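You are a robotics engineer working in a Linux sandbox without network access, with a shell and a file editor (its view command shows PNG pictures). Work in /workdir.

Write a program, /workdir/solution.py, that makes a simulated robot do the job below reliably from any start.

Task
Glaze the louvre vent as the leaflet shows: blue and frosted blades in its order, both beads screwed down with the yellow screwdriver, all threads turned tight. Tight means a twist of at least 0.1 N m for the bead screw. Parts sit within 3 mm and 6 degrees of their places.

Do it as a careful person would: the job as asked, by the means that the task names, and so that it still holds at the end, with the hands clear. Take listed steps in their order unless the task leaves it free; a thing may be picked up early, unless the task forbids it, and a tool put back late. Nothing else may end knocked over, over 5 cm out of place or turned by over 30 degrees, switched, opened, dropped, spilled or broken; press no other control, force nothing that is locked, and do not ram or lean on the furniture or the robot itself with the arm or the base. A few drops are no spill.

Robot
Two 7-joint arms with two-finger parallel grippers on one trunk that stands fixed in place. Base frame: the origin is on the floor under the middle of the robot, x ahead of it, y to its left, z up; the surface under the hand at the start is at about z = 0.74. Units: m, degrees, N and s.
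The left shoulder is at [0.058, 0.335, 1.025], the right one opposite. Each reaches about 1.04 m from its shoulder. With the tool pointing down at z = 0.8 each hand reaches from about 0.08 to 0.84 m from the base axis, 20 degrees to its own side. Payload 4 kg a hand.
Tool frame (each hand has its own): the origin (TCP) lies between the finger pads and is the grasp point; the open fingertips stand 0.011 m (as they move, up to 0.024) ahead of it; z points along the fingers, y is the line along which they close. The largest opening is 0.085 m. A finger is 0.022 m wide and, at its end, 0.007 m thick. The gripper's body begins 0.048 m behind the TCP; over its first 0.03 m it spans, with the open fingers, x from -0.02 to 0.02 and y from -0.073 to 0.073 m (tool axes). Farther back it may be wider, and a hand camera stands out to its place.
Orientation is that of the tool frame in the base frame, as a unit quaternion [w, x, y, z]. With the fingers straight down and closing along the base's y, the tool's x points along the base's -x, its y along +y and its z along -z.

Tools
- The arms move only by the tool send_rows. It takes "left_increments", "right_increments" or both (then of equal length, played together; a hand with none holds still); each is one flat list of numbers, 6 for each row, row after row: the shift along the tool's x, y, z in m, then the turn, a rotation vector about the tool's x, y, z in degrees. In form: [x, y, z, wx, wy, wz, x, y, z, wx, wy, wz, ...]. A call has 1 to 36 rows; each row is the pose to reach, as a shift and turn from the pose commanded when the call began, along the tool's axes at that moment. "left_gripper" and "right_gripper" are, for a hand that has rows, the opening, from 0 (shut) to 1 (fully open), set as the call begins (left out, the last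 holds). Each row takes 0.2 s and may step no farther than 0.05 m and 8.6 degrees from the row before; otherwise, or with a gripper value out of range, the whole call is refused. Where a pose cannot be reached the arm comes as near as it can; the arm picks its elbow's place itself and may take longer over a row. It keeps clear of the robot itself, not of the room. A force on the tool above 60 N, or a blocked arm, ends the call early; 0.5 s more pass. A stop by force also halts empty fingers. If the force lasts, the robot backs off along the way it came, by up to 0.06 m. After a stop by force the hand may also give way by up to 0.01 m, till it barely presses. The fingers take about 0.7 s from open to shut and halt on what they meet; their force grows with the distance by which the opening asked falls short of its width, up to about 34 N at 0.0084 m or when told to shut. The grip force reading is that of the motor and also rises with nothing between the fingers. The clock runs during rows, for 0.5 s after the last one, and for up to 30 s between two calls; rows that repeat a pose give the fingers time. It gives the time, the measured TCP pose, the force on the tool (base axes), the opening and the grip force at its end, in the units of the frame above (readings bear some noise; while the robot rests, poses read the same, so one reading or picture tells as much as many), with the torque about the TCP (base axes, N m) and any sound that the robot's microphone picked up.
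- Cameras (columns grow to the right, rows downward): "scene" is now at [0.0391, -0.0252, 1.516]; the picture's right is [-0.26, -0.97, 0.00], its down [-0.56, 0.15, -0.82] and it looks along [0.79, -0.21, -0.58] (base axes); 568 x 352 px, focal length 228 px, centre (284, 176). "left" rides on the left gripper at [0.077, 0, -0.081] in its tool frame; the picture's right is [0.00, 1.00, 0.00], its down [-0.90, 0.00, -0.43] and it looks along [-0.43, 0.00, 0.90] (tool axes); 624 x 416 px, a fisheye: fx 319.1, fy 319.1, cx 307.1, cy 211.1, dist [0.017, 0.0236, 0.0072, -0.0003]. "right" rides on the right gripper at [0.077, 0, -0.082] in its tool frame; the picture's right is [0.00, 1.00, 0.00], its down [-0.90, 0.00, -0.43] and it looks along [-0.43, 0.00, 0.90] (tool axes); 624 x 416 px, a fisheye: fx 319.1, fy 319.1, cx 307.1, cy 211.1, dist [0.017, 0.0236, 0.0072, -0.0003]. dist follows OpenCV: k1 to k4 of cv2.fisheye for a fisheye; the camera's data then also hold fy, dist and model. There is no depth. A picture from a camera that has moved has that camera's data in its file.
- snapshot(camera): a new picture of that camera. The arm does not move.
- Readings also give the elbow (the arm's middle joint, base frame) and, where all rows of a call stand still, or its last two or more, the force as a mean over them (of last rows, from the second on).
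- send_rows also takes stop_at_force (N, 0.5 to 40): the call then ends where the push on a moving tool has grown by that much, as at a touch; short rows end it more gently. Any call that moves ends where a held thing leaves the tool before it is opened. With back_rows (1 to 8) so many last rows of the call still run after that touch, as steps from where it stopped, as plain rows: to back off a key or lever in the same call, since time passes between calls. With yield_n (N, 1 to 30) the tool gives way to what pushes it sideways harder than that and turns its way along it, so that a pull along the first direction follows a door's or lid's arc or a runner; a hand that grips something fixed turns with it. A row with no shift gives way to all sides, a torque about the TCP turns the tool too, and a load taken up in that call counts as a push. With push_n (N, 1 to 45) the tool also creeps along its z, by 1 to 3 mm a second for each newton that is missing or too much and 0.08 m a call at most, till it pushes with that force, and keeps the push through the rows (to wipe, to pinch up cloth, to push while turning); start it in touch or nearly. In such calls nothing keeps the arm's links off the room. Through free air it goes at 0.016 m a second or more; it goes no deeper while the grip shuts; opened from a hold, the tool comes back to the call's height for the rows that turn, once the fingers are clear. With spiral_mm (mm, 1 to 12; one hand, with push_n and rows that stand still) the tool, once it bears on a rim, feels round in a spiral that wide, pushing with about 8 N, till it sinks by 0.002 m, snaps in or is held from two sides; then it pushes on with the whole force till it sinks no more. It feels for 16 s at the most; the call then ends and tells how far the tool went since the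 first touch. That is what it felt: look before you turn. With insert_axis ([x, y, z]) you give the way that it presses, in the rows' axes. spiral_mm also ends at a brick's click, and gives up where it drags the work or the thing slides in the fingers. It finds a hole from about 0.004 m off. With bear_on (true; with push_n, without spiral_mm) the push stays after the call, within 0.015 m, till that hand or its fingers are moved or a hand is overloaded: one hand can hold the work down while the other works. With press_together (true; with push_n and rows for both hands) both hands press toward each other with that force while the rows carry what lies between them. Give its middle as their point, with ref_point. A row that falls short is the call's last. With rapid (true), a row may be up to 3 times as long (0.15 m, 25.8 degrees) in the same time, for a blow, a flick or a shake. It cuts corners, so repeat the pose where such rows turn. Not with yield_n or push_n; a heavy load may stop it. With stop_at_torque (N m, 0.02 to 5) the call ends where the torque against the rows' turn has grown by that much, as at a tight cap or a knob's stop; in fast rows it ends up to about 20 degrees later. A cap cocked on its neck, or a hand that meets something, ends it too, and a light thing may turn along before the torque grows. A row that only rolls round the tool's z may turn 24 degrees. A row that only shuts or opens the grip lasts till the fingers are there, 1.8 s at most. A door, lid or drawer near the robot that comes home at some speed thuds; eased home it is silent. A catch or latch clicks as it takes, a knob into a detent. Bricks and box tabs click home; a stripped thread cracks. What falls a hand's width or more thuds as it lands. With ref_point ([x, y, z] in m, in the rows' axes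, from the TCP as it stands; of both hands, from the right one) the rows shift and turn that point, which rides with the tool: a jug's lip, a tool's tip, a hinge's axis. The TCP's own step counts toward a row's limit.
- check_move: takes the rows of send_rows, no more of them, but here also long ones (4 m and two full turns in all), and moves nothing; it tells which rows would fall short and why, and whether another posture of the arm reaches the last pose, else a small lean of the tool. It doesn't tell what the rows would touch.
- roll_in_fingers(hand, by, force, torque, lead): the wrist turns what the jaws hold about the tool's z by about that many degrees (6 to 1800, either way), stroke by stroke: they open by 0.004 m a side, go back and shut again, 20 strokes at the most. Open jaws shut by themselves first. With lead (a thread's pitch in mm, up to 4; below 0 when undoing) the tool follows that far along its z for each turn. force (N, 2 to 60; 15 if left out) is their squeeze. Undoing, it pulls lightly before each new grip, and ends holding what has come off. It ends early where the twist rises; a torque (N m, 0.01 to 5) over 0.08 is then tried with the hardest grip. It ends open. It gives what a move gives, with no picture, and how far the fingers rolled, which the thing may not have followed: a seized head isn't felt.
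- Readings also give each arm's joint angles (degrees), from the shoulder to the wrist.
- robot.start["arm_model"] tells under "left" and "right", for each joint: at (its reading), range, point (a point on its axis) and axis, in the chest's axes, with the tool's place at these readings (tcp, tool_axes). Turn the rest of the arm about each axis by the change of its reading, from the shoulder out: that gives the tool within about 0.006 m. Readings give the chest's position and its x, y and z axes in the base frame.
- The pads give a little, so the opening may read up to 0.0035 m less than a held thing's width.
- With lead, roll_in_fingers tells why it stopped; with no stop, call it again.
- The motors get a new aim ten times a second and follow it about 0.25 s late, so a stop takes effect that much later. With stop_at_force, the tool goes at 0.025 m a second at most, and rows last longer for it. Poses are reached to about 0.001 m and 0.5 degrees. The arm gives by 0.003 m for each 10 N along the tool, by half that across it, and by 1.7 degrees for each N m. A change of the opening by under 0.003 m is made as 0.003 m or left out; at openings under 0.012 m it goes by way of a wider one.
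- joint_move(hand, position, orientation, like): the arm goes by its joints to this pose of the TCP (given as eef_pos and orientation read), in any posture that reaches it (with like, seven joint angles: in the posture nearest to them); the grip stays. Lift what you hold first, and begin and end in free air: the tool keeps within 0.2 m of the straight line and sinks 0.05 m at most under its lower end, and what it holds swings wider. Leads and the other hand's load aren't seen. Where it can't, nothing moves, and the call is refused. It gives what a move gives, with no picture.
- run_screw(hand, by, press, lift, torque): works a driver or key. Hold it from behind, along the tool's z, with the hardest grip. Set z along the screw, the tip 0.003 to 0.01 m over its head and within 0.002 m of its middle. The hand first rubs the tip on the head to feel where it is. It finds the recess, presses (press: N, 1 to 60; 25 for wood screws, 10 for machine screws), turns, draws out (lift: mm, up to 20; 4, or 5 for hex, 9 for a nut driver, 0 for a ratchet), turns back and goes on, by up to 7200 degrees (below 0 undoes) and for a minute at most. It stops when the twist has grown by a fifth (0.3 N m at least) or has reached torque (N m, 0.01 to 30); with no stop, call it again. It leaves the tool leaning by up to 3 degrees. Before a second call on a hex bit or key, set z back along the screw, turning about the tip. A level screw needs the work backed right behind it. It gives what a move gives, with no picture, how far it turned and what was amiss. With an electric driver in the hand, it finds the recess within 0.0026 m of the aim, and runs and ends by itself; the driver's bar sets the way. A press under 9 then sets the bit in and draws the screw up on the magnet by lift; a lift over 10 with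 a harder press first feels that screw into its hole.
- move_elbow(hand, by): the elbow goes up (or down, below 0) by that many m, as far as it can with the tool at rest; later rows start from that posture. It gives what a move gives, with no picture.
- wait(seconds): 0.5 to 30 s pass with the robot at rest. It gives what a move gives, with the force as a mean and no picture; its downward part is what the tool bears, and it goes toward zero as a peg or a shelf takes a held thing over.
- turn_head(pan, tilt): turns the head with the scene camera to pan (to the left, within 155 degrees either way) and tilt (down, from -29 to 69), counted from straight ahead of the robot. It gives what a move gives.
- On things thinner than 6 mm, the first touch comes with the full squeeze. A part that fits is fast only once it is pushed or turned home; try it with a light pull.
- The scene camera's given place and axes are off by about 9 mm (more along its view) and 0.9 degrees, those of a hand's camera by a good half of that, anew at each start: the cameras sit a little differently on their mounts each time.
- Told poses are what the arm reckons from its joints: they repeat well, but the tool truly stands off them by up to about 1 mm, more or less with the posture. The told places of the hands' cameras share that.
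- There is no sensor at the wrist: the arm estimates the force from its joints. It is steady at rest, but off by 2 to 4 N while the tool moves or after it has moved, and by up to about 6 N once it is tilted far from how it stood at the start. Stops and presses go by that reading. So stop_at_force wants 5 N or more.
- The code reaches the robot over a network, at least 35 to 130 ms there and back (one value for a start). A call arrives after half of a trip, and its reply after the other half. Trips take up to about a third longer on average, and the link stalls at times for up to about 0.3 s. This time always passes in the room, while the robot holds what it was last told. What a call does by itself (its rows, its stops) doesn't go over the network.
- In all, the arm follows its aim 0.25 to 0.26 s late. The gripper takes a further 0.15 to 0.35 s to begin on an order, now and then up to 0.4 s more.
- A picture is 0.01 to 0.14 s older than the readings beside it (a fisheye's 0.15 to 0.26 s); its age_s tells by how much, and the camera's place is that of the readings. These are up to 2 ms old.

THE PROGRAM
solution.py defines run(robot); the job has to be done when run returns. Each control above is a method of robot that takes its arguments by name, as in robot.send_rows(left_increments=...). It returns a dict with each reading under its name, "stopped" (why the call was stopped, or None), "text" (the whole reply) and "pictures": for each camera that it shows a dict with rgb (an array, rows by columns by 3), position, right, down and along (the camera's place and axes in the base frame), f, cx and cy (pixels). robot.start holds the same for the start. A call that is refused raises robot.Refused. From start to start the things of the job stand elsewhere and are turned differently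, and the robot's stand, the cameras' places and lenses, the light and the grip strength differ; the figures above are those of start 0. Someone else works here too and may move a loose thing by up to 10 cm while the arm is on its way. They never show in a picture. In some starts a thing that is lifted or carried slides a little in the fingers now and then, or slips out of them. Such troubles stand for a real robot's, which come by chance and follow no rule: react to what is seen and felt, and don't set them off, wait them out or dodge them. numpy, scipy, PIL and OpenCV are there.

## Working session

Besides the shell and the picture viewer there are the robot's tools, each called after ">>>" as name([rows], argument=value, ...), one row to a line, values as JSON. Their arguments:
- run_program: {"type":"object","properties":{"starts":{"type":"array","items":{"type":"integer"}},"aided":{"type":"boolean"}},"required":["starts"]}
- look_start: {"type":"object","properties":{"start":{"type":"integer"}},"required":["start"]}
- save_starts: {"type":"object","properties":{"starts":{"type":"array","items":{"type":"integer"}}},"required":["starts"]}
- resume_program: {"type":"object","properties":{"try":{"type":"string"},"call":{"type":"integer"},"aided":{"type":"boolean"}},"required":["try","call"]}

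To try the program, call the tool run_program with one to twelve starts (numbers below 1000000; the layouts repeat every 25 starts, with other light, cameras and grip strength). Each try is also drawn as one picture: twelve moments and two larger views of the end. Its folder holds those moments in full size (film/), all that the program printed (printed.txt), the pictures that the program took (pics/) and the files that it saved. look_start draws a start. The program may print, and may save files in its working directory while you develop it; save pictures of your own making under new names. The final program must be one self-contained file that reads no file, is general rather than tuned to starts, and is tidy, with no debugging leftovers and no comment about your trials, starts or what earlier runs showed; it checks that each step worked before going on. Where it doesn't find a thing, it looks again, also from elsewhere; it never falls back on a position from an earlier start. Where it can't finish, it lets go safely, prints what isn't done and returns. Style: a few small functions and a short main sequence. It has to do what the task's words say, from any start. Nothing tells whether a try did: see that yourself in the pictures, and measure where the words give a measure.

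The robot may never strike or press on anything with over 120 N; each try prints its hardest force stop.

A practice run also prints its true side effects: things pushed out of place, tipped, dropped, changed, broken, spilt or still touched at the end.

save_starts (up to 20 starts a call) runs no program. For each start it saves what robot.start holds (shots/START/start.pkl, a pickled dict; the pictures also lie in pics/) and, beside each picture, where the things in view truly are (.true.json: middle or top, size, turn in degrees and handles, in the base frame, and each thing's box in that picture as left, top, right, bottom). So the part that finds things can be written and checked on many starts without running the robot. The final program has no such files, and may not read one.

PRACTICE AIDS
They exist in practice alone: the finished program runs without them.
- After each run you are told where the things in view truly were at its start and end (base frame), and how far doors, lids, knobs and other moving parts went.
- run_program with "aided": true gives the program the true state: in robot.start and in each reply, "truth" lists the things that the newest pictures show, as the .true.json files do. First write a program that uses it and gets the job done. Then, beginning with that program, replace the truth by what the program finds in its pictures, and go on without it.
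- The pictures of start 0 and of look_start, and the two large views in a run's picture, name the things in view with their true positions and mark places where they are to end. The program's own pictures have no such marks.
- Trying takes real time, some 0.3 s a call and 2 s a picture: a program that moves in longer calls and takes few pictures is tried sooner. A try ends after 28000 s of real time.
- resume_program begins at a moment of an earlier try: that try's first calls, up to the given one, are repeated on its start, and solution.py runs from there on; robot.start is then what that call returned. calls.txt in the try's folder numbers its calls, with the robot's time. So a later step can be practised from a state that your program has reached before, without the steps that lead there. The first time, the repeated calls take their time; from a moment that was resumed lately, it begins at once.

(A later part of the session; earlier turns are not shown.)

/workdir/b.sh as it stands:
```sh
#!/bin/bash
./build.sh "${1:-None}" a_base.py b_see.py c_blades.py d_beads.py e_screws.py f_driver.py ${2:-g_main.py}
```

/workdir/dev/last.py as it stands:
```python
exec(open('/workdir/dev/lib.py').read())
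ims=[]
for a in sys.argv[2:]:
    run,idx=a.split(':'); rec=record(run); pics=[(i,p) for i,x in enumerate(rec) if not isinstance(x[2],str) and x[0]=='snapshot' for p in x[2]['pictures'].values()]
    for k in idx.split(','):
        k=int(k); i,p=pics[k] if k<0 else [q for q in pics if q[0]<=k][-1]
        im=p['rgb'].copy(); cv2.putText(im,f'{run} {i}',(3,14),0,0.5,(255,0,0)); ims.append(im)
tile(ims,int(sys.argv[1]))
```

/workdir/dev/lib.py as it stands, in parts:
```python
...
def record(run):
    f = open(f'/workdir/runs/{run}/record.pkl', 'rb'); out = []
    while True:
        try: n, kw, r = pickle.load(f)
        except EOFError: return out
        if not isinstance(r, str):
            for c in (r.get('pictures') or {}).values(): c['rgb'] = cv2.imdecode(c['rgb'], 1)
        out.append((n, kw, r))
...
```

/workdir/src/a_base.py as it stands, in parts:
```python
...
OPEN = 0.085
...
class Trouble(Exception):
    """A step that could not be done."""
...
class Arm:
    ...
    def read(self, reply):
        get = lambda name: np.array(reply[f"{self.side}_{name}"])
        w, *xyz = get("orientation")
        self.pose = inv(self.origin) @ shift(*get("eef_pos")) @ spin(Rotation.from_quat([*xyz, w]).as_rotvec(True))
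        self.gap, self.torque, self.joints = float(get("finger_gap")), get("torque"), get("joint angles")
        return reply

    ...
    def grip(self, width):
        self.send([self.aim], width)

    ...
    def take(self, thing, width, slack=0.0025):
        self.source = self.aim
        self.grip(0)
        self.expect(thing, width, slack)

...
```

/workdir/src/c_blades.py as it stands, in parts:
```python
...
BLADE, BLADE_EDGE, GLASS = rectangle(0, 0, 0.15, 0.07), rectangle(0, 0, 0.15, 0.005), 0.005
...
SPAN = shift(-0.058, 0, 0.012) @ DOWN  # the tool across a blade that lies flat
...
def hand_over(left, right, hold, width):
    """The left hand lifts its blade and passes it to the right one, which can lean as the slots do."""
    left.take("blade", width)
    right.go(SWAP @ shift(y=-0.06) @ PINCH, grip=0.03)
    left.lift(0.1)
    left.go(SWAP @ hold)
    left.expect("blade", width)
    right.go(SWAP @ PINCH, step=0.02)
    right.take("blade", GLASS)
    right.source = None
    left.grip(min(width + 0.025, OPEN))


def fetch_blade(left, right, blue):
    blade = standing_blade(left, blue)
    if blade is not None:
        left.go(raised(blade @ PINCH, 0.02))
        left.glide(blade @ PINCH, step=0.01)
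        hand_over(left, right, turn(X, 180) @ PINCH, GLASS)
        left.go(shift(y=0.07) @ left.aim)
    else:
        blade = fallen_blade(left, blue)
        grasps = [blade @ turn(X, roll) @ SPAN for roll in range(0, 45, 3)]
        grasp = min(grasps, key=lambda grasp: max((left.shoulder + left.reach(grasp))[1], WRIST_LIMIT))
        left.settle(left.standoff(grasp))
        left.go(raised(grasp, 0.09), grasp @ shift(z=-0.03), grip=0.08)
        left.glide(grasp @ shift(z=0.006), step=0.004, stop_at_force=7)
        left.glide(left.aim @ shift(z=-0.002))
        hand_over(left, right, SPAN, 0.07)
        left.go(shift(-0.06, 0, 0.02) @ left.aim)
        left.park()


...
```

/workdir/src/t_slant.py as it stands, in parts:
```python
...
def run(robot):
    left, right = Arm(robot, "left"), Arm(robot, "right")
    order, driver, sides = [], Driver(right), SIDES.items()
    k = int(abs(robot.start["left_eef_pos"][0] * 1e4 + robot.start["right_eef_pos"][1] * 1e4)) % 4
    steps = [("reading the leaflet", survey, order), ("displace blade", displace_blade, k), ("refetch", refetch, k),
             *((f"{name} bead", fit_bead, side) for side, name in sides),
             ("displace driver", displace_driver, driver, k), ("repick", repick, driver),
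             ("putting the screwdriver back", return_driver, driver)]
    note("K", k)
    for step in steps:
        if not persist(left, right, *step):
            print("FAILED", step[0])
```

```bash
cd /workdir && for s in 147 134 146; do echo $s; grep -v EXTRA runs/043_start$s/notes.txt | sed -n '7,24p' | cut -c1-200; grep -m3 "hardest" runs/043_start$s/notes.txt; done; python - <<'E'
exec(open('/workdir/dev/lib.py').read())
for s in (147,134,146):
    R=record(f'043_start{s}')
    for i in range(59,76):
        n,kw,r=R[i]
        if isinstance(r,str): print(i,n,r); continue
        if n=='snapshot': continue
        print(i,n,[k[:1] for k in kw if 'incr' in k] or kw.get('hand'), r.get('time'), r.get('left_eef_pos'), r.get('left_finger_gap'), r.get('right_eef_pos'), r.get('right_finger_gap'), r.get('left_contact_force'), (r.get('stopped') or '')[:40], [r[k] for k in r if 'sound' in k])
E
```

```text
147
[128|55] fallen 0.5003 [-0.042   0.1843 -0.0602] [14.9998  0.0855 -0.6496] -0.6493 -0.3609
[136|59] fallen 0.7487 [-0.0255  0.4241 -0.0571] [-30.9954  -1.2509  -0.7456] -0.086 -0.0805
[149|62] STOP stopped in row 9 (left hand): the force on the tool changed by as much as was asked; the commanded pose now li
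[162|69] GAP 0.0108
[162|69] TROUBLE refetch the right hand does not hold the blade
[165|70] STOP stopped in row 7 (left hand): the arm was blocked; the commanded pose is now the measured one
[166|71] STOP stopped (left hand): the held thing left the tool; the commanded pose is now the measured one
[166|71] TROUBLE refetch stopped (left hand): the held thing left the tool; the commanded pose is now the measured one
[176|75] REFUSED joint_move it found no way there; nothing moved
[196|87] fallen 0.5041 [-0.0401  0.1847 -0.0524] [6. 0. 0.] -0.6576 -0.3945
[204|91] fallen 0.3866 [-0.0137  0.368  -0.1003] [28.9492  0.0972 -0.2805] -0.7431 -0.6672
[213|95] fallen 0.3847 [-0.1551  0.2475  0.0133] [ -8.5878 -19.4515 -88.0218] -0.5004 -0.4633
[213|95] TROUBLE refetch no frosted blade is in sight
[222|101] bead -0.2 0.4498 [-0.0253 -0.2151 -0.046 ] 0.1394
[224|103] bead near 0.9913 [-0.0269 -0.2156 -0.0451] -0.0567 [ -0.4  39.7 -32.4  96.9  55.9  35.8 -64.5]
[234|109] bead held 0.7123 [-0.0011 -0.0018 -0.0006] [-0.0081 -1.      0.9235]
[240|111] bead held 0.5138 [ 0.0005 -0.      0.    ] [0. 0. 0.]
[240|111] holes 12 0.9997 [ 0.0006 -0.0004  0.    ] 0.0746
134
[122|55] fallen 0.439 [-0.027   0.3232 -0.0657] [29.  0.  0.] -0.6536 -0.1454
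[130|59] fallen 0.7167 [-0.0271  0.4269 -0.0571] [-28.   0.   0.] -0.0605 -0.0568
[143|62] STOP stopped in row 10 (left hand): the force on the tool changed by as much as was asked; the commanded pose now l
[156|69] GAP 0.0083
[156|69] TROUBLE refetch the right hand does not hold the blade
[158|70] STOP stopped in row 9 (right hand): the arm was blocked; the commanded pose is now the measured one
[160|71] STOP stopped (left hand): the arm was blocked; the commanded pose is now the measured one
[160|71] TROUBLE refetch stopped (left hand): the arm was blocked; the commanded pose is now the measured one
[173|79] fallen 0.4393 [-0.0275  0.3237 -0.0655] [28.  0.  0.] -0.6591 -0.1462
[182|83] fallen 0.4517 [-0.0131  0.3369 -0.1016] [24.9934  1.1266 -0.4247] -0.6764 -0.6051
[190|87] fallen 0.3973 [-0.1536  0.3446 -0.0722] [  4.712    4.712  -89.9103] -0.4856 -0.4517
[190|87] TROUBLE refetch no frosted blade is in sight
[199|93] bead -0.2 0.4349 [-0.0242 -0.2152 -0.046 ] 0.0558
[201|95] bead near 0.9965 [-0.025  -0.2151 -0.0456] 0.0558 [-10.8  41.5 -29.9  92.   46.1  32.3 -44.1]
[211|101] bead held 0.7987 [-0.0003 -0.0002  0.0008] [0.0019 1.     0.2147]
[217|103] bead held 0.5486 [0.0003 0.     0.    ] [ 0.  0. -0.]
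[217|103] holes 18 0.9997 [ 0.0004 -0.0003  0.0002] 0.1492
[221|106] STOP stopped in row 6 (right hand): the force on the tool changed by as much as was asked; the commanded pose now l
146
[134|55] fallen 0.5457 [-0.0361  0.2814 -0.0719] [-2.  0.  0.] -0.6892 0.27
[143|59] fallen 0.8712 [-0.0385  0.4891 -0.0763] [ 0.9882  0.1878 21.5226] 0.7708 0.8131
[154|62] STOP stopped in row 8 (left hand): the force on the tool changed by as much as was asked; the commanded pose now li
[156|64] GAP 0.0
[156|64] TROUBLE refetch the left hand does not hold the blade
[157|65] STOP stopped in row 2 (left hand): the held thing left the tool; the commanded pose is now the measured one
[166|72] fallen 0.5443 [-0.0361  0.2819 -0.071 ] [-2.  0.  0.] -0.6869 0.2747
[174|76] fallen 0.8398 [-0.0418  0.5092 -0.0763] [ 0.9933  0.1416 16.2286] 0.7693 0.811
[187|79] STOP stopped in row 10 (left hand): the force on the tool changed by as much as was asked; the commanded pose now l
[212|94] blade 1.0123 0.1895 [-0.0018 -0.0006 -0.0037] 0.1079 [ 0.0002 -0.0001 -0.0013] 0.2485 [3.71   4.2494 4.5765]
[218|96] short 0.0001 [0.71 0.17 0.34] [ -0.4  69.1 -40.   62.    6.6  24.3 -19. ]
[221|99] seated 0.9771 [ 0.      0.0004 -0.    ]
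[232|105] bead -0.2 0.4252 [-0.0244 -0.2157 -0.046 ] 0.0279
[234|107] bead near 0.9929 [-0.0249 -0.2152 -0.0457] 0.0559 [-10.5  41.3 -29.2  91.7  44.7  32.6 -43.3]
[244|113] bead held 0.85 [ 0.0005 -0.0008 -0.0007] [-0.0012  1.     -0.1324]
[250|115] bead held 0.5829 [0.0003 0.     0.    ] [ 0.  0. -0.]
[250|115] holes 18 0.9994 [ 0.0002 -0.0003  0.0002] 0.0746
[254|118] STOP stopped in row 6 (right hand): the force on the tool changed by as much as was asked; the commanded pose now l
60 joint_move left 144.4 [0.5187, 0.4224, 1.0689] 0.0852 [0.6433, -0.2509, 0.979] 0.0852 [-3.5, 0.0, 1.1]  []
61 send_rows ['l'] 146.6 [0.6389, 0.4872, 0.798] 0.0804 [0.6433, -0.2509, 0.9791] 0.0852 [-1.8, 0.4, 0.8]  []
62 send_rows ['l'] 149.4 [0.6398, 0.4763, 0.7682] 0.0804 [0.6433, -0.251, 0.979] 0.0852 [-1.3, 1.1, 3.9] stopped in row 9 (left hand): the force  []
63 send_rows ['l'] 150.2 [0.6392, 0.4763, 0.7695] 0.0804 [0.6433, -0.2509, 0.979] 0.0852 [-1.3, 0.8, 1.4]  []
64 send_rows ['l'] 152.0 [0.6398, 0.4771, 0.7717] 0.0687 [0.6433, -0.2509, 0.9791] 0.0852 [-2.2, 1.5, 4.0]  []
65 send_rows ['r'] 155.0 [0.6399, 0.4772, 0.7717] 0.0687 [0.6317, -0.044, 0.949] 0.03 [-1.9, 1.7, 4.2]  []
66 send_rows ['l'] 156.7 [0.639, 0.4759, 0.87] 0.0684 [0.6317, -0.044, 0.9489] 0.03 [-2.7, 0.2, -1.8]  []
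67 send_rows ['l'] 160.0 [0.5758, 0.0498, 0.9599] 0.0684 [0.6317, -0.0439, 0.9489] 0.03 [-2.6, -0.7, -1.9]  []
68 send_rows ['r'] 161.2 [0.5758, 0.0499, 0.9603] 0.0684 [0.6315, 0.016, 0.9492] 0.03 [-3.0, -0.3, -1.8]  []
69 send_rows ['r'] 162.5 [0.5756, 0.0504, 0.958] 0.0684 [0.6309, 0.0159, 0.952] 0.0108 [-1.3, 0.0, -6.8]  []
70 send_rows ['l'] 165.0 [0.5131, 0.0833, 1.0339] 0.0471 [0.5772, 0.0409, 0.9686] 0.0051 [-0.2, 1.8, 9.1] stopped in row 7 (left hand): the arm wa []
71 joint_move left 165.7 [0.5114, 0.0824, 1.0283] 0.0 [0.5711, 0.045, 0.9688] 0.0051 [-3.1, -0.7, 1.2] stopped (left hand): the held thing left []
72 send_rows ['l'] 167.7 [0.4886, 0.0942, 1.0674] 0.0 [0.5712, 0.0449, 0.9689] 0.0051 [-0.8, 0.5, 0.8]  []
73 joint_move left 170.3 [0.6426, 0.3489, 0.9785] 0.0 [0.5712, 0.045, 0.9689] 0.0051 [-3.3, 0.3, -1.2]  []
74 send_rows ['r'] 171.9 [0.6426, 0.3481, 0.9787] 0.0 [0.5736, 0.044, 1.0863] 0.0051 [-3.3, 0.2, -1.2]  []
75 joint_move right 175.8 [0.6426, 0.3481, 0.9788] 0.0 [0.6431, -0.2514, 1.0697] 0.0048 [-3.2, 0.2, -0.8]  []
60 joint_move left 137.9 [0.5429, 0.3436, 1.0694] 0.0848 [0.6895, -0.3497, 0.979] 0.0851 [0.7, 0.3, 1.5]  []
61 send_rows ['l'] 140.1 [0.6831, 0.3901, 0.7978] 0.0799 [0.6894, -0.3498, 0.9791] 0.0851 [0.4, 0.6, 0.1]  []
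62 send_rows ['l'] 143.0 [0.6828, 0.3776, 0.7685] 0.0799 [0.6894, -0.3498, 0.979] 0.0851 [0.5, -0.3, 1.4] stopped in row 10 (left hand): the force []
63 send_rows ['l'] 143.9 [0.6826, 0.3777, 0.7694] 0.0799 [0.6895, -0.3497, 0.979] 0.0851 [0.6, -0.2, 0.6]  []
64 send_rows ['l'] 145.8 [0.6829, 0.3784, 0.7705] 0.0696 [0.6894, -0.3498, 0.979] 0.0851 [0.2, 0.9, 1.9]  []
65 send_rows ['r'] 148.8 [0.683, 0.3785, 0.7705] 0.0696 [0.6797, -0.1433, 0.9491] 0.03 [0.7, 0.4, 3.7]  []
66 send_rows ['l'] 150.4 [0.6829, 0.3777, 0.8694] 0.0696 [0.6797, -0.1433, 0.9488] 0.03 [0.5, 1.0, -1.8]  []
67 send_rows ['l'] 153.2 [0.6189, -0.0498, 0.9626] 0.0696 [0.6797, -0.1436, 0.9489] 0.03 [-0.5, 0.7, -0.3]  []
68 send_rows ['r'] 154.7 [0.6188, -0.0493, 0.9624] 0.0696 [0.6796, -0.0827, 0.9487] 0.03 [-0.2, -0.2, -0.8]  []
69 send_rows ['r'] 156.1 [0.6177, -0.0475, 0.9587] 0.0696 [0.6785, -0.0815, 0.9518] 0.0083 [2.9, 0.0, -9.3]  []
70 send_rows ['l'] 158.5 [0.5365, -0.0005, 0.9911] 0.07 [0.6034, -0.0448, 0.9772] 0.0063 [-2.5, 3.1, -6.4] stopped in row 9 (right hand): the arm w []
71 joint_move left 160.1 [0.5554, 0.0026, 1.0296] 0.0584 [0.6117, -0.0266, 0.9884] 0.0 [-5.8, -31.5, 7.6] stopped (left hand): the arm was blocked []
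72 send_rows ['l'] 161.6 [0.5234, 0.0616, 1.062] 0.0 [0.6093, -0.024, 0.9895] 0.0 [0.0, 0.5, -0.1]  []
73 joint_move left 163.7 [0.6891, 0.2499, 0.9795] 0.0 [0.6091, -0.0238, 0.9896] 0.0 [0.6, 0.2, 0.2]  []
74 send_rows ['r'] 165.3 [0.6891, 0.2497, 0.979] 0.0 [0.6015, -0.0327, 1.1067] 0.0 [1.0, -0.3, 0.1]  []
75 joint_move right 168.6 [0.6891, 0.2498, 0.9791] 0.0 [0.6895, -0.3502, 0.9794] 0.0 [0.8, -0.8, 0.8]  []
60 joint_move left 149.7 [0.5539, 0.403, 1.0692] 0.0847 [0.6896, -0.3502, 0.9792] 0.0851 [-0.7, -0.8, -0.3]  []
61 send_rows ['l'] 151.9 [0.6801, 0.4178, 0.7828] 0.0801 [0.6895, -0.3502, 0.9792] 0.0851 [-0.6, 0.7, 0.3]  []
62 send_rows ['l'] 154.1 [0.6794, 0.4181, 0.763] 0.0801 [0.6895, -0.3502, 0.9793] 0.0851 [-1.5, 0.7, 2.3] stopped in row 8 (left hand): the force  []
63 send_rows ['l'] 154.9 [0.6793, 0.4179, 0.764] 0.0801 [0.6896, -0.3502, 0.9792] 0.0851 [-0.7, -1.1, 0.8]  []
64 send_rows ['l'] 156.5 [0.6813, 0.4171, 0.769] 0.0 [0.6895, -0.3503, 0.9792] 0.0851 [0.7, 0.1, 6.7]  []
65 send_rows ['l'] 157.4 [0.6791, 0.4173, 0.8126] 0.0 [0.6896, -0.3502, 0.9792] 0.0851 [-0.8, 0.4, 0.0] stopped in row 2 (left hand): the held t []
66 joint_move left 159.1 [0.6916, 0.2515, 0.9791] 0.0 [0.6895, -0.3504, 0.9791] 0.0851 [-1.8, 0.0, -1.0]  []
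67 send_rows ['r'] 160.7 [0.6916, 0.2511, 0.9789] 0.0 [0.6544, -0.3488, 1.069] 0.0851 [-0.8, 0.3, -1.1]  []
68 joint_move right 162.2 [0.6916, 0.2512, 0.9791] 0.0 [0.6896, -0.3498, 0.9787] 0.0851 [-0.7, 0.4, -1.1]  []
69 send_rows ['l'] 164.0 [0.6738, 0.2833, 0.9254] 0.0851 [0.6896, -0.3505, 0.9793] 0.0851 [-1.0, -0.3, -0.8]  []
71 send_rows ['l'] 166.3 [0.6735, 0.1784, 0.9259] 0.0851 [0.6896, -0.3503, 0.9795] 0.0851 [0.6, 0.2, 0.1]  []
73 send_rows ['l'] 172.2 [0.6733, 0.4142, 0.9266] 0.0851 [0.6897, -0.3503, 0.9795] 0.0851 [-0.6, 0.0, -1.0]  []
75 send_rows ['l'] 174.5 [0.6741, 0.3081, 0.9254] 0.0851 [0.6899, -0.3499, 0.9794] 0.0851 [-1.5, -1.1, -1.0]  []
```

View /workdir/runs/043_start147/film.png

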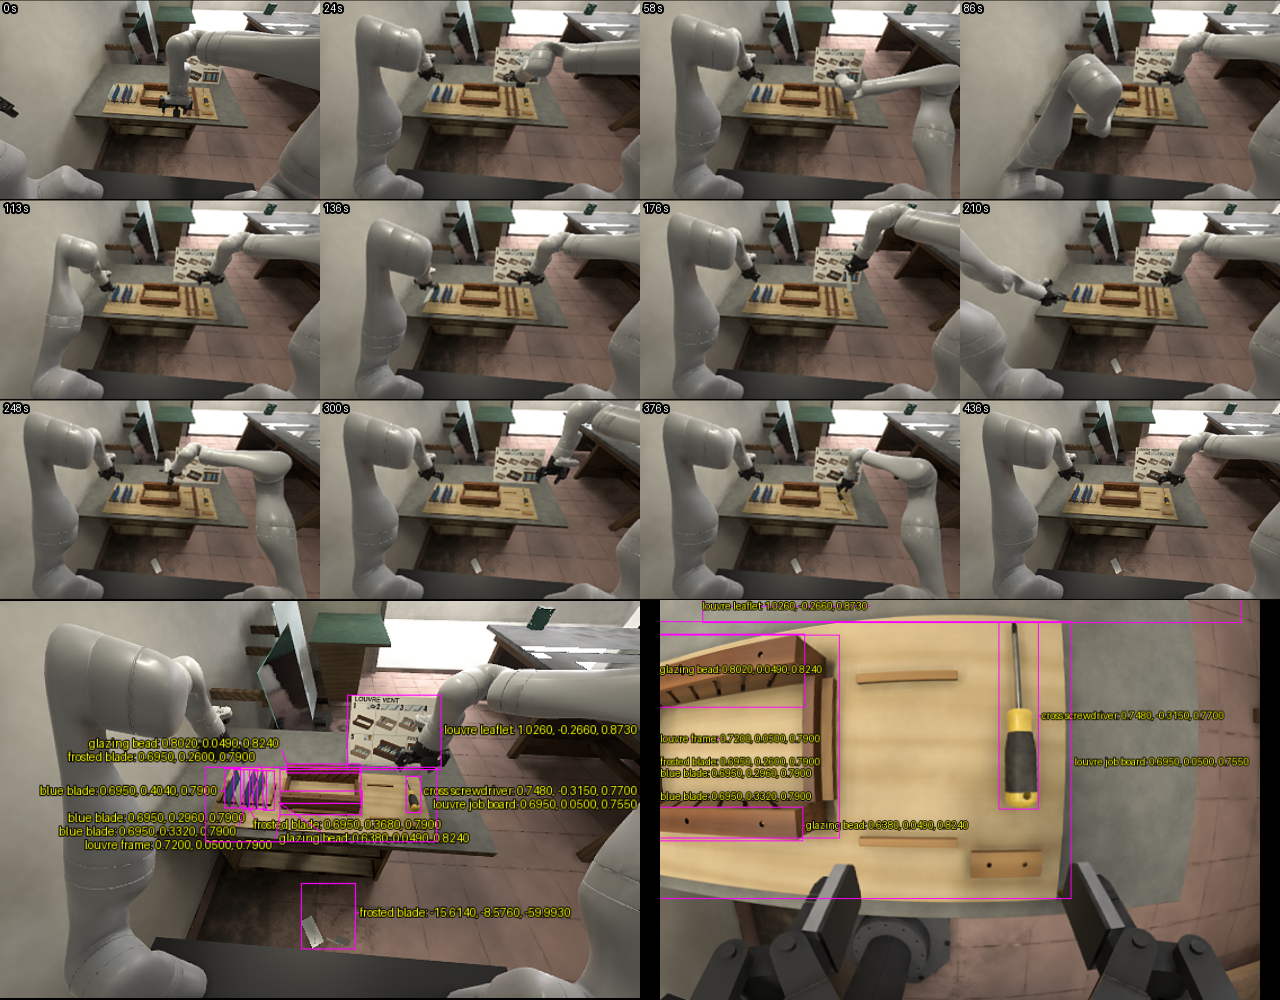

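```bash
cd /workdir && python - <<'E'
p='src/c_blades.py'; s=open(p).read()
s=s.replace('''    right.take("blade", GLASS)
    right.source = None
    left.grip(min(width + 0.025, OPEN))
''','''    right.source = None
    right.grip(0)
    if not right.holding:
        raise Trouble("the right hand has missed the blade")
    left.grip(min(width + 0.025, OPEN))
''')
s=s.replace("hand_over(left, right, SPAN, 0.07)","hand_over(left, right, inv(blade) @ grasp, 0.07)")
open(p,'w').write(s)
E
sed -n '48,85p' src/c_blades.py; ./b.sh None t_slant.py; grep -v EXTRA runs/043_start134/notes.txt | tail -32 | cut -c1-170
```

```text
        for axis, step in ((X, 3), (Y, 3), (X, 1), (Y, 1)):
            blade, score = best(fit(views, blade @ turn(axis, k * step), BLADE, (0.003, 0.003, 0.005, 2), contrast,
                                    0.0015, 0.0005) for k in range(-3, 4))
        least, usual = np.percentile(blueness(views.colour(carry(blade, face))), (10, 50))
        note("fallen", score, place(blade), rotvec(blade), least, usual)
        if score > 0.6 and least > -0.3 and (usual > 0.2) == blue and blade[1, 3] > 0.15:
            return blade @ shift(z=-GLASS / 2) @ turn(Z, 180 * (blade[0, 0] < 0))
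    raise Trouble(f"no {'blue' if blue else 'frosted'} blade is in sight")


def hand_over(left, right, hold, width):
    """The left hand lifts its blade and passes it to the right one, which can lean as the slots do."""
    left.take("blade", width)
    right.go(SWAP @ shift(y=-0.06) @ PINCH, grip=0.03)
    left.lift(0.1)
    left.go(SWAP @ hold)
    left.expect("blade", width)
    right.go(SWAP @ PINCH, step=0.02)
    right.source = None
    right.grip(0)
    if not right.holding:
        raise Trouble("the right hand has missed the blade")
    left.grip(min(width + 0.025, OPEN))


def fetch_blade(left, right, blue):
    blade = standing_blade(left, blue)
    if blade is not None:
        left.go(raised(blade @ PINCH, 0.02))
        left.glide(blade @ PINCH, step=0.01)
        hand_over(left, right, turn(X, 180) @ PINCH, GLASS)
        left.go(shift(y=0.07) @ left.aim)
    else:
        blade = fallen_blade(left, blue)
        grasps = [blade @ turn(X, roll) @ SPAN for roll in range(0, 45, 3)]
        grasp = min(grasps, key=lambda grasp: max((left.shoulder + left.reach(grasp))[1], WRIST_LIMIT))
        left.settle(left.standoff(grasp))
        left.go(raised(grasp, 0.09), grasp @ shift(z=-0.03), grip=0.08)
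[254|128] bead held 0.4889 [ 0.0005 -0.      0.    ] [ 0.  0. -0.]
[254|128] holes 0 0.9997 [ 0.     -0.0001  0.    ] -0.0
[258|131] STOP stopped in row 6 (right hand): the force on the tool changed by as much as was asked; the commanded pose now l
[258|131] bead down [0.0002 0.0006 0.0014] [0.01 0.05 0.01] [-13.7  71.8 -68.9  57.2  43.2  68.8  56.4]
[262|135] bead seat -1 0.9974 [ 0.0008 -0.0003  0.0013] -0.1401
[267|137] sight 0.6507
[267|137] driver 0.6061 0.1024 [-0.049 -0.359 -0.049] 0.0 0.0
[279|140] driver near 0.4335 [-0.047  -0.3585 -0.049 ] 0.0 [-20.8  66.7 -53.3  41.4  47.5  86.5 169. ]
[287|144] displace 0.0538 -0.0372
[287|144] REFUSED joint_move it found no way there; nothing moved
[303|150] STOP stopped in row 7 (right hand): the force on the tool changed by as much as was asked; the commanded pose now l
[316|156] sight 0.0718
[316|156] driver 0.2322 0.223 [-0.168 -0.328 -0.049] 72.0 0.0
[319|158] sight 0.077
[319|158] driver 0.165 0.075 [-0.139 -0.318 -0.049] -132.0 0.0
[322|160] sight 0.6006
[322|160] driver 0.8816 0.0652 [-0.049 -0.626 -0.064] 32.0 0.0
[324|162] sight 0.6668
[324|162] driver 0.8375 0.0462 [-0.049 -0.624 -0.064] 28.0 0.0
[324|162] open grip [0.     0.0028 0.0106] [-15.   0.   0.] 0.0272
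[329|165] driver near 0.5379 [-0.0521 -0.6268 -0.064 ] 29.0 [-33.6  66.3 -37.3  39.2  46.2  72.1  36.3]
[342|171] STOP stopped in row 7 (right hand): the force on the tool changed by as much as was asked; the commanded pose now l
[351|177] sight 0.6355
[351|177] driver 0.6771 0.1987 [-0.082 -0.355 -0.049] 28.0 0.0
[362|180] driver near 0.4817 [-0.08   -0.3545 -0.049 ] 30.0 [ -15.    54.6  -20.6   54.9   17.4   72.9 -154.3]
[369|184] repicked 0.0337
[383|189] upright [-41.9  49.8 -39.6 114.7  24.7 -57.4  17.6]
[406|194] STOP stopped in row 7 (right hand): the force on the tool changed by as much as was asked; the commanded pose now l
[422|199] sight 0.664
[422|199] driver 0.6186 0.0957 [-0.049 -0.357 -0.049] 0.0 0.0
[422|199] driver back [-0.002   0.0015  0.    ] 0.0
[425|201] end wall 14:50:00 cpu 47.9202
```

```bash
cd /workdir && python - <<'E'
s=open('src/t_slant.py').read()
s=s.replace('''("refetch", refetch, k),
             *((f"{name} bead", fit_bead, side) for side, name in sides),
             ("displace driver", displace_driver, driver, k), ("repick", repick, driver),
             ("putting the screwdriver back", return_driver, driver)]''','("refetch", refetch, k)]')
open('src/t_slant2.py','w').write(s)
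E
tail -8 src/t_slant2.py; ./b.sh None t_slant2.py
```

```text
    left, right = Arm(robot, "left"), Arm(robot, "right")
    order, driver, sides = [], Driver(right), SIDES.items()
    k = int(abs(robot.start["left_eef_pos"][0] * 1e4 + robot.start["right_eef_pos"][1] * 1e4)) % 4
    steps = [("reading the leaflet", survey, order), ("displace blade", displace_blade, k), ("refetch", refetch, k)]
    note("K", k)
    for step in steps:
        if not persist(left, right, *step):
            print("FAILED", step[0])
```

>>> run_program(starts=[147,134])

```text
start 147: the program ran to its end; ended at 240 s after 98 calls; force stops 0; side effects: louvre blade4 is still touched; picture: runs/044_start147/film.png
truly, at the start (base frame, m): blue blade middle [0.695, 0.296, 0.79], turned -90.0 degrees; frosted blade middle [0.695, 0.26, 0.79], turned -90.0 degrees; frosted blade middle [0.695, 0.368, 0.79], turned -90.0 degrees; blue blade middle [0.695, 0.332, 0.79], turned -90.0 degrees; frosted blade middle [0.695, 0.44, 0.79], turned -90.0 degrees; blue blade middle [0.695, 0.404, 0.79], turned -90.0 degrees; glazing bead middle [0.695, -0.165, 0.768], turned 0.0 degrees; glazing bead middle [0.695, -0.225, 0.768], turned 0.0 degrees; bead screw middle [0.534, 0.019, 0.764], turned -156.0 degrees; bead screw middle [0.529, -0.382, 0.744], turned 168.0 degrees; louvre frame middle [0.72, 0.05, 0.79], turned -90.0 degrees; louvre job board middle [0.695, 0.05, 0.755], turned -90.0 degrees
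truly, at the end (base frame, m): blue blade middle [0.695, 0.296, 0.79], turned -90.0 degrees; frosted blade middle [0.695, 0.26, 0.79], turned -90.0 degrees; frosted blade middle [0.695, 0.368, 0.79], turned -90.0 degrees; blue blade middle [0.695, 0.332, 0.79], turned -90.0 degrees; frosted blade middle [0.708, 0.495, 0.751], turned 90.0 degrees; blue blade middle [0.695, 0.404, 0.79], turned -90.0 degrees; glazing bead middle [0.695, -0.165, 0.768], turned 0.0 degrees; glazing bead middle [0.695, -0.225, 0.768], turned 0.0 degrees; bead screw middle [0.534, 0.019, 0.764], turned -156.0 degrees; cross screwdriver middle [0.74, -0.31, 0.77], turned 0.0 degrees; louvre frame middle [0.72, 0.05, 0.79], turned -90.0 degrees; louvre job board middle [0.695, 0.05, 0.755], turned -90.0 degrees; louvre leaflet middle [1.026, -0.266, 0.873], turned -90.0 degrees
refetch: the left hand does not hold the blade
refetch: the left hand does not hold the blade
refetch: the left hand does not hold the blade
FAILED refetch

start 134: the program ran to its end; ended at 236 s after 98 calls; force stops 0; side effects: none; picture: runs/044_start134/film.png
truly, at the start (base frame, m): blue blade middle [0.745, 0.196, 0.79], turned -90.0 degrees; frosted blade middle [0.745, 0.16, 0.79], turned -90.0 degrees; frosted blade middle [0.745, 0.268, 0.79], turned -90.0 degrees; blue blade middle [0.745, 0.232, 0.79], turned -90.0 degrees; frosted blade middle [0.745, 0.34, 0.79], turned -90.0 degrees; blue blade middle [0.745, 0.304, 0.79], turned -90.0 degrees; glazing bead middle [0.745, -0.265, 0.768], turned 0.0 degrees; glazing bead middle [0.745, -0.325, 0.768], turned 0.0 degrees; bead screw middle [0.57, -0.235, 0.749], turned -28.0 degrees; bead screw middle [0.599,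 -0.407, 0.764], turned -178.0 degrees; louvre frame middle [0.77, -0.05, 0.79], turned -90.0 degrees; louvre job board middle [0.745, -0.05, 0.755], turned -90.0 degrees
truly, at the end (base frame, m): blue blade middle [0.731, 0.211, 0.79], turned -89.0 degrees; frosted blade middle [0.732, 0.175, 0.79], turned -89.0 degrees; frosted blade middle [0.73, 0.283, 0.79], turned -89.0 degrees; blue blade middle [0.731, 0.247, 0.79], turned -89.0 degrees; frosted blade middle [0.797, 0.421, 0.742], turned -51.0 degrees; blue blade middle [0.73, 0.319, 0.79], turned -89.0 degrees; glazing bead middle [0.739, -0.25, 0.768], turned 1.0 degrees; glazing bead middle [0.74, -0.31, 0.768], turned 1.0 degrees; bead screw middle [0.569, -0.235, 0.749], turned -28.0 degrees; bead screw middle [0.595, -0.394, 0.764], turned -177.0 degrees; cross screwdriver middle [0.786, -0.394, 0.77], turned 1.0 degrees; louvre frame middle [0.76, -0.035, 0.79], turned -89.0 degrees; louvre job board middle [0.735, -0.035, 0.755], turned -89.0 degrees; louvre leaflet middle [1.077, -0.3, 0.873], turned -88.0 degrees
refetch: the left hand does not hold the blade
refetch: the left hand does not hold the blade
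refetch: the left hand does not hold the blade
FAILED refetch
```

```bash
cd /workdir && for s in 147 134; do echo $s; grep -v EXTRA runs/044_start$s/notes.txt | sed -n '7,34p' | cut -c1-150; done; python - <<'E'
exec(open('/workdir/dev/lib.py').read())
for s in (147,134):
    R=record(f'044_start{s}')
    for i in range(59,len(R)):
        n,kw,r=R[i]
        if isinstance(r,str): print(i,n,r); continue
        if n=='snapshot' or r['left_eef_pos'][2]>0.85: continue
        print(i,n,[k[:1] for k in kw if 'incr' in k] or kw.get('hand'), r.get('time'), r.get('left_eef_pos'), r.get('left_finger_gap'), r.get('left_contact_force'), (r.get('stopped') or '')[:40], [r[k] for k in r if 'sound' in k])
E
python dev/last.py 3 044_start147:59,76,93 044_start134:59,76,93
```

```text
147
[136|55] fallen 0.4941 [-0.026   0.3245 -0.0678] [30.  0.  0.] -0.6667 -0.2033
[146|59] fallen 0.7447 [-0.0196  0.4283 -0.0553] [-33.   0.   0.] -0.0854 -0.0806
[164|64] STOP stopped in row 1 (left hand): the held thing left the tool; the commanded pose is now the measured one
[164|64] GAP 0.0369
[164|64] TROUBLE refetch the left hand does not hold the blade
[166|65] STOP stopped in row 2 (left hand): the held thing left the tool; the commanded pose is now the measured one
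[175|72] fallen 0.4847 [-0.0421  0.1841 -0.0597] [15.      0.0454 -0.3447] -0.641 -0.3627
[185|76] fallen 0.8948 [-0.0122  0.4459 -0.0656] [-13.9996   0.1395   0.9927] -0.0752 -0.0696
[200|79] STOP stopped in row 8 (left hand): the force on the tool changed by as much as was asked; the commanded pose now li
[203|81] GAP 0.0
[203|81] TROUBLE refetch the left hand does not hold the blade
[204|82] STOP stopped in row 3 (left hand): the held thing left the tool; the commanded pose is now the measured one
[214|89] fallen 0.4891 [-0.0431  0.1847 -0.0524] [ 5.9968 -1.0172  0.294 ] -0.6654 -0.4046
[223|93] fallen 0.8973 [-0.0108  0.446  -0.0657] [-13.9991  -0.2227  -1.5845] -0.0751 -0.0691
[237|96] STOP stopped in row 8 (left hand): the force on the tool changed by as much as was asked; the commanded pose now li
[240|98] GAP 0.0
[240|98] TROUBLE refetch the left hand does not hold the blade
[240|98] end wall 14:58:16 cpu 57.849
134
[131|55] fallen 0.444 [-0.0275  0.3233 -0.0657] [28.  0.  0.] -0.6546 -0.1642
[142|59] fallen 0.7195 [-0.0227  0.4246 -0.0574] [-29.9932  -1.1481  -0.3765] -0.0598 -0.0569
[156|62] STOP stopped in row 9 (left hand): the force on the tool changed by as much as was asked; the commanded pose now li
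[159|64] GAP 0.0168
[159|64] TROUBLE refetch the left hand does not hold the blade
[161|65] STOP stopped in row 5 (left hand): the held thing left the tool; the commanded pose is now the measured one
[170|72] fallen 0.5215 [-0.04    0.1994 -0.0496] [ 3.9999 -0.0698  0.9978] -0.6687 -0.3134
[181|76] fallen 0.8321 [ 0.0271  0.4718 -0.072 ] [-3.9994 -0.0671  0.9421] -0.0517 -0.0278
[195|79] STOP stopped in row 6 (left hand): the force on the tool changed by as much as was asked; the commanded pose now li
[197|81] GAP 0.0
[197|81] TROUBLE refetch the left hand does not hold the blade
[211|89] fallen 0.5183 [-0.04    0.1994 -0.0496] [ 3.9999 -0.0698  0.9978] -0.6671 -0.3153
[220|93] fallen 0.8171 [ 0.0271  0.4718 -0.072 ] [-4.9994 -0.0753  0.9415] -0.0511 -0.0275
[233|96] STOP stopped in row 7 (left hand): the force on the tool changed by as much as was asked; the commanded pose now li
[236|98] GAP 0.0
[236|98] TROUBLE refetch the left hand does not hold the blade
[236|98] end wall 14:58:07 cpu 57.4604
61 send_rows ['l'] 159.0 [0.6447, 0.4905, 0.8013] 0.0804 [-1.4, 1.3, 1.3]  []
62 send_rows ['l'] 161.6 [0.644, 0.4776, 0.7678] 0.0804 [-2.2, 1.2, 2.9]  []
63 send_rows ['l'] 162.5 [0.6439, 0.4777, 0.7691] 0.0804 [-1.5, 1.4, 0.2]  []
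64 send_rows ['l'] 164.4 [0.6486, 0.4797, 0.7873] 0.0369 [-2.8, 1.4, 10.0] stopped in row 1 (left hand): the held t []
65 send_rows ['l'] 165.5 [0.648, 0.4785, 0.8302] 0.0 [-2.9, -1.0, 1.6] stopped in row 2 (left hand): the held t []
78 send_rows ['l'] 197.9 [0.6503, 0.5026, 0.7903] 0.0801 [-1.4, 1.3, -0.8]  []
79 send_rows ['l'] 200.1 [0.6499, 0.4977, 0.7727] 0.0804 [-2.3, 1.0, 3.7] stopped in row 8 (left hand): the force  []
80 send_rows ['l'] 201.1 [0.6499, 0.4987, 0.7748] 0.0801 [-1.9, 0.4, 1.8]  []
81 send_rows ['l'] 203.3 [0.6505, 0.4989, 0.7771] 0.0 [-1.8, -1.0, 5.2]  []
82 send_rows ['l'] 204.2 [0.6505, 0.4983, 0.8269] 0.0 [-2.2, 0.2, 0.4] stopped in row 3 (left hand): the held t []
95 send_rows ['l'] 235.1 [0.6529, 0.5059, 0.7908] 0.0804 [-3.9, -0.5, -0.2]  []
96 send_rows ['l'] 237.4 [0.6526, 0.5011, 0.7722] 0.0804 [-0.9, 1.9, 2.9] stopped in row 8 (left hand): the force  []
97 send_rows ['l'] 238.2 [0.6524, 0.5009, 0.773] 0.0804 [-0.4, 1.0, 0.7]  []
98 send_rows ['l'] 240.4 [0.6527, 0.5016, 0.7762] 0.0 [-0.2, 0.2, 6.0]  []
61 send_rows ['l'] 153.3 [0.6872, 0.3885, 0.7982] 0.0799 [-0.2, -0.2, 1.2]  []
62 send_rows ['l'] 156.1 [0.6881, 0.3759, 0.7679] 0.0799 [0.3, -0.4, 1.5] stopped in row 9 (left hand): the force  []
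63 send_rows ['l'] 157.0 [0.687, 0.3776, 0.769] 0.0799 [0.2, -0.3, -0.9]  []
64 send_rows ['l'] 159.0 [0.6894, 0.3584, 0.7849] 0.0168 [-5.1, -18.6, 21.8]  []
78 send_rows ['l'] 192.7 [0.7375, 0.4234, 0.7863] 0.0805 [0.1, 0.2, 0.3]  []
79 send_rows ['l'] 194.6 [0.7381, 0.4233, 0.7734] 0.0805 [-0.8, 0.7, 1.5] stopped in row 6 (left hand): the force  []
80 send_rows ['l'] 195.4 [0.738, 0.423, 0.775] 0.0805 [0.4, 1.0, 0.1]  []
81 send_rows ['l'] 197.3 [0.7381, 0.4229, 0.7755] 0.0 [0.3, 1.3, -0.7]  []
95 send_rows ['l'] 231.2 [0.7378, 0.4236, 0.786] 0.0805 [0.2, 0.1, 1.4]  []
96 send_rows ['l'] 233.2 [0.7376, 0.4228, 0.7725] 0.0805 [-0.1, 0.8, 1.0] stopped in row 7 (left hand): the force  []
97 send_rows ['l'] 234.0 [0.7374, 0.423, 0.7749] 0.0805 [-0.1, 0.4, -0.4]  []
98 send_rows ['l'] 236.0 [0.7375, 0.4232, 0.7743] 0.0 [-0.5, 1.0, -0.4]  []
```

View /workdir/pics/b.png

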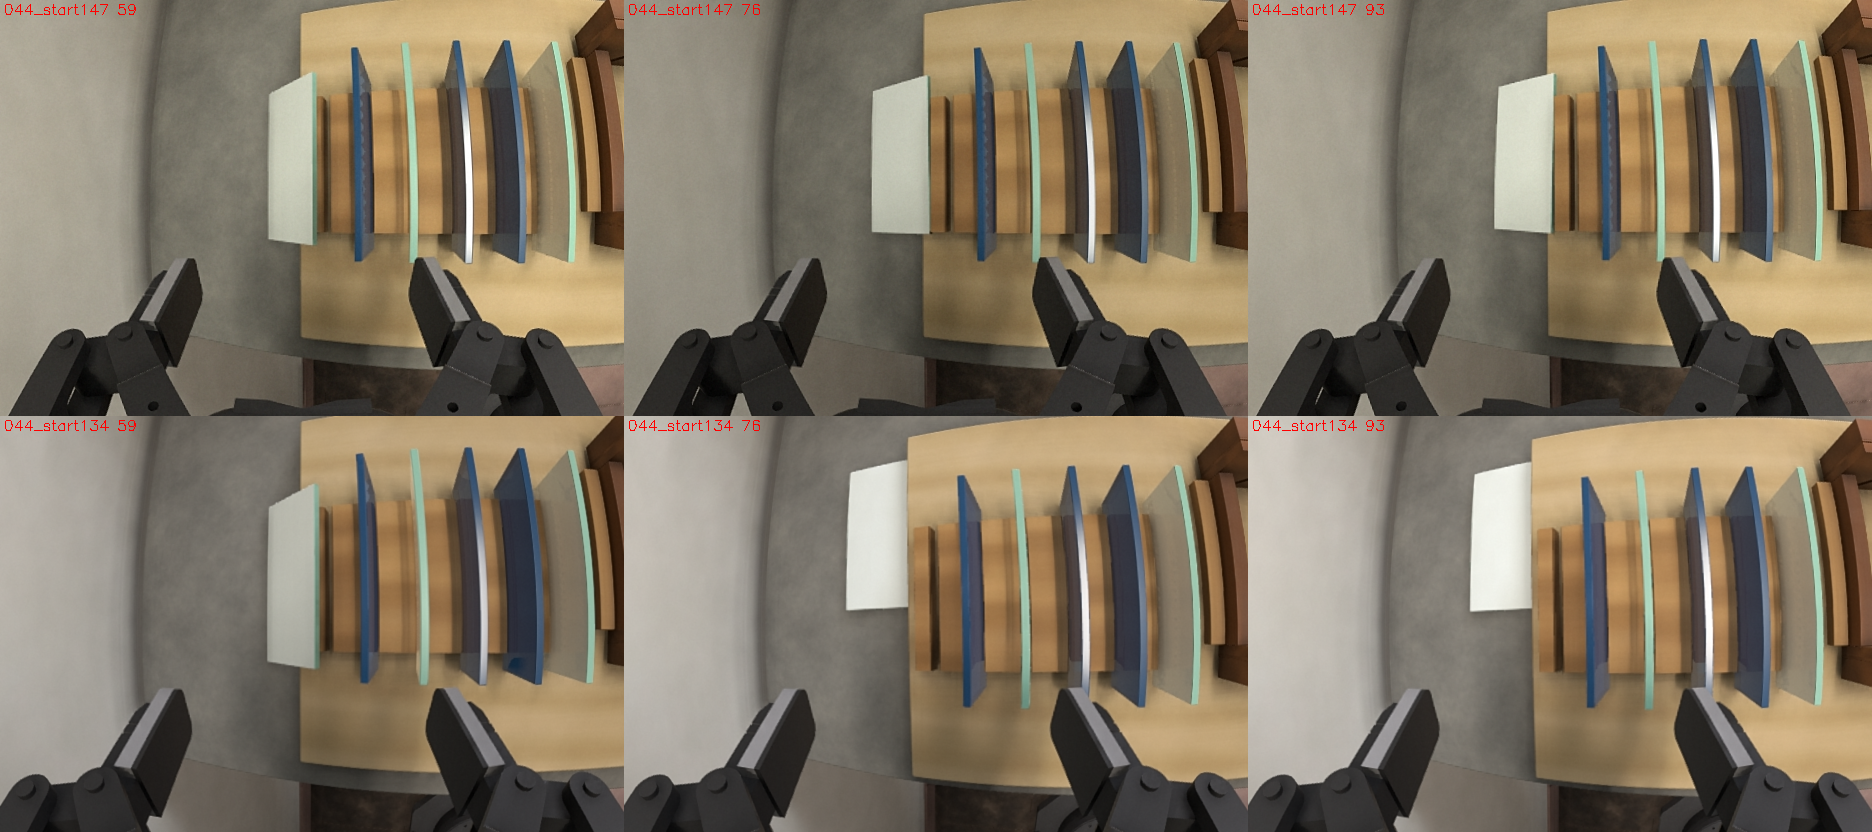

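```bash
cd /workdir && cat dev/slips.py; for r in 021 022 027 028 029 034 036 039; do for d in runs/${r}_*; do t=$(grep -v "screw is down" $d/printed.txt | head -3 | cut -c1-90 | tr '\n' '|'); [ -n "$t" ] && echo "$(basename $d) $t"; done; done
```

```text
import pickle,glob,sys,re,numpy as np
np.set_printoptions(precision=3,suppress=True,linewidth=200)
for d in sorted(sum([glob.glob(f'/workdir/runs/{p}*') for p in sys.argv[1:]],[])):
    t=open(d+'/notes.txt').read()
    xs=re.findall(r'\] see .*?\] \[.*?\] \[\s*(-[\d.]+)',t)
    gaps=re.findall(r'twist .* (0\.0\d+)\n',t)
    if 'left the tool' not in t:
        continue
    f=open(d+'/record.pkl','rb'); rec=[]
    try:
        while True: rec.append(pickle.load(f))
    except EOFError: pass
    m=re.search(r'calibrate right.*\] \[\s*(\S+)\s+(\S+)',t); o=np.array([float(m.group(1)),float(m.group(2)),0.819])
    for m in re.finditer(r'\|(\d+)\] TROUBLE (.*?) stopped.*\((\w+) hand\): the held',t):
        i=int(m.group(1)); s=m.group(3)
        if m.group(2).startswith(('blade')) and s=='left': continue
        j=max(k for k in range(i) if not isinstance(rec[k][2],str) and rec[k][0]!='snapshot')
        print(d[-8:], i, m.group(2)[:24], rec[i][0][:5], np.array(rec[j][2][s+'_eef_pos'])-o, '->', np.array(rec[i][2][s+'_eef_pos'])-o, rec[i][2].get('heard',''))
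021_start1 tightening: a screw does not come tight|tightening: a screw does not come tight|tightening: the screwdriver is no longer where it was|
021_start11 near screw: the screw is no longer where it was|near screw: the screw is no longer where it was|near screw: the screw is no longer where it was|
021_start16 tightening: a screw does not come tight|tightening: the screwdriver is no longer where it was|tightening: the screwdriver's tip cannot be made out|
021_start4 near screw: stopped in row 5 (right hand): the held thing left the tool; the commanded pos|tightening: stopped in row 4 (right hand): the held thing left the tool; the commanded pos|tightening: the right hand cannot reach its place|
022_start1 far bead: stopped in row 5 (right hand): the held thing left the tool; the comma|near bead: stopped in row 6 (right hand): the held thing left the tool; the comma|tightening the near screw: the screwdriver's tip cannot be made out|
022_start13 tightening the far screw: the screw does not come tight|tightening the far screw: stopped in row 15 (right hand): the held thing left the tool; th|tightening the far screw: stopped in row 6 (right hand): the held thing left the tool; the|
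022_start22 near bead: a bead does not go onto its pins|near bead: a bead does not go onto its pins|
022_start4 near bead: a bead does not lie on its pins|near bead: no bead is in sight|near bead: no bead is in sight|
022_start7 near bead: a bead does not go onto its pins|
022_start9 near bead: the bead is no longer where it was|
027_start33 reading the leaflet: the left camera's views of the frame disagree|blade 2: stopped in row 5 (left hand): the held thing left the tool; the comman|near screw: the screw is no longer where it was|
027_start42 blade 2: stopped in row 5 (left hand): the held thing left the tool; the comman|far bead: stopped in row 6 (right hand): the held thing left the tool; the comma|near bead: stopped in row 6 (right hand): the held thing left the tool; the comma|
027_start45 blade 1: the blade does not go into its slots|blade 1: the blade and the frame cannot be made out|blade 1: the blade and the frame cannot be made out|
027_start48 near screw: the screw does not go into its hole|
028_start50 far bead: stopped in row 5 (right hand): the held thing left the tool; the comma|
028_start51 far screw: the right hand does not hold the screw|
028_start56 far bead: the bead is no longer where it was|far bead: the bead is no longer where it was|far bead: the bead is no longer where it was|
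028_start58 near bead: stopped in row 6 (right hand): the held thing left the tool; the comma|tightening the far screw: the screwdriver's tip cannot be made out|tightening the far screw: stopped in row 4 (right hand): the held thing left the tool; the|
028_start66 blade 3: stopped in row 5 (left hand): the held thing left the tool; the comman|blade 5: stopped in row 5 (left hand): the held thing left the tool; the comman|tightening the far screw: the screwdriver's tip cannot be made out|
028_start67 blade 3: stopped in row 5 (left hand): the held thing left the tool; the comman|tightening the near screw: the screwdriver's tip cannot be made out|
028_start70 near bead: stopped in row 4 (right hand): the held thing left the tool; the comma|
028_start71 blade 2: stopped in row 5 (left hand): the held thing left the tool; the comman|blade 5: stopped in row 5 (left hand): the held thing left the tool; the comman|blade 6: stopped in row 5 (left hand): the held thing left the tool; the comman|
028_start73 blade 2: stopped in row 5 (left hand): the held thing left the tool; the comman|tightening the near screw: the screwdriver's tip cannot be made out|
029_start77 near screw: the screw is no longer where it was|near screw: the right hand cannot reach its place|near screw: the right hand cannot reach its place|
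029_start80 blade 6: stopped in row 5 (left hand): the held thing left the tool; the comman|
029_start83 blade 4: stopped in row 5 (left hand): the held thing left the tool; the comman|
029_start91 near bead: stopped in row 6 (right hand): the held thing left the tool; the comma|
029_start96 blade 5: stopped in row 5 (left hand): the held thing left the tool; the comman|near bead: stopped in row 5 (right hand): the held thing left the tool; the comma|tightening the far screw: the screwdriver's tip cannot be made out|
034_start105 blade 5: stopped in row 5 (left hand): the held thing left the tool; the commanded pose is|near bead: the bead cannot be made out in the hand|
034_start110 near bead: stopped in row 4 (right hand): the held thing left the tool; the commanded pose|near bead: stopped in row 4 (right hand): the held thing left the tool; the commanded pose|far screw: the screw is no longer where it was|
034_start114 blade 3: stopped in row 5 (left hand): the held thing left the tool; the commanded pose is|far screw: stopped in row 5 (right hand): the held thing left the tool; the commanded pose|
034_start120 near screw: the screw is no longer where it was|
034_start123 tightening the far screw: stopped in row 4 (right hand): the held thing left the tool; the|tightening the far screw: the right hand does not hold the screwdriver|tightening the far screw: the screwdriver is no longer where it was|
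036_start131 tightening the far screw: stopped in row 4 (right hand): the held thing left the tool; the|tightening the near screw: the right hand does not hold the screwdriver|tightening the near screw: the right hand does not hold the screwdriver|
036_start132 blade 6: stopped in row 5 (left hand): the held thing left the tool; the commanded pose is|blade 6: stopped in row 5 (left hand): the held thing left the tool; the commanded pose is|near screw: stopped in row 6 (right hand): the held thing left the tool; the commanded pos|
036_start138 blade 4: stopped in row 5 (left hand): the held thing left the tool; the commanded pose is|putting the screwdriver back: stopped in row 4 (right hand): the held thing left the tool;|putting the screwdriver back: stopped in row 4 (right hand): the held thing left the tool;|
036_start143 reading the leaflet: stopped (left hand): the arm was blocked (upper arm on something outs|blade 4: stopped in row 5 (left hand): the held thing left the tool; the commanded pose is|near screw: the screw is no longer where it was|
039_start151 tightening the near screw: the handle has crept too far through the jaws|
039_start153 near bead: stopped in row 4 (right hand): the held thing left the tool; the commanded pose|tightening the far screw: stopped in row 4 (right hand): the held thing left the tool; the|tightening the far screw: stopped in row 4 (right hand): the held thing left the tool; the|
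039_start157 near screw: the right hand cannot reach its place|
039_start163 far bead: the bead does not go onto its pins|
039_start165 tightening the far screw: stopped in row 4 (right hand): the held thing left the tool; the|tightening the far screw: stopped in row 4 (right hand): the held thing left the tool; the|tightening the far screw: the right hand does not hold the screwdriver|
039_start172 blade 2: stopped in row 5 (left hand): the held thing left the tool; the commanded pose is|blade 5: no frosted blade is in sight|blade 5: no frosted blade is in sight|
039_start174 far screw: the screw is no longer where it was|near screw: stopped in row 6 (right hand): the held thing left the tool; the commanded pos|
```

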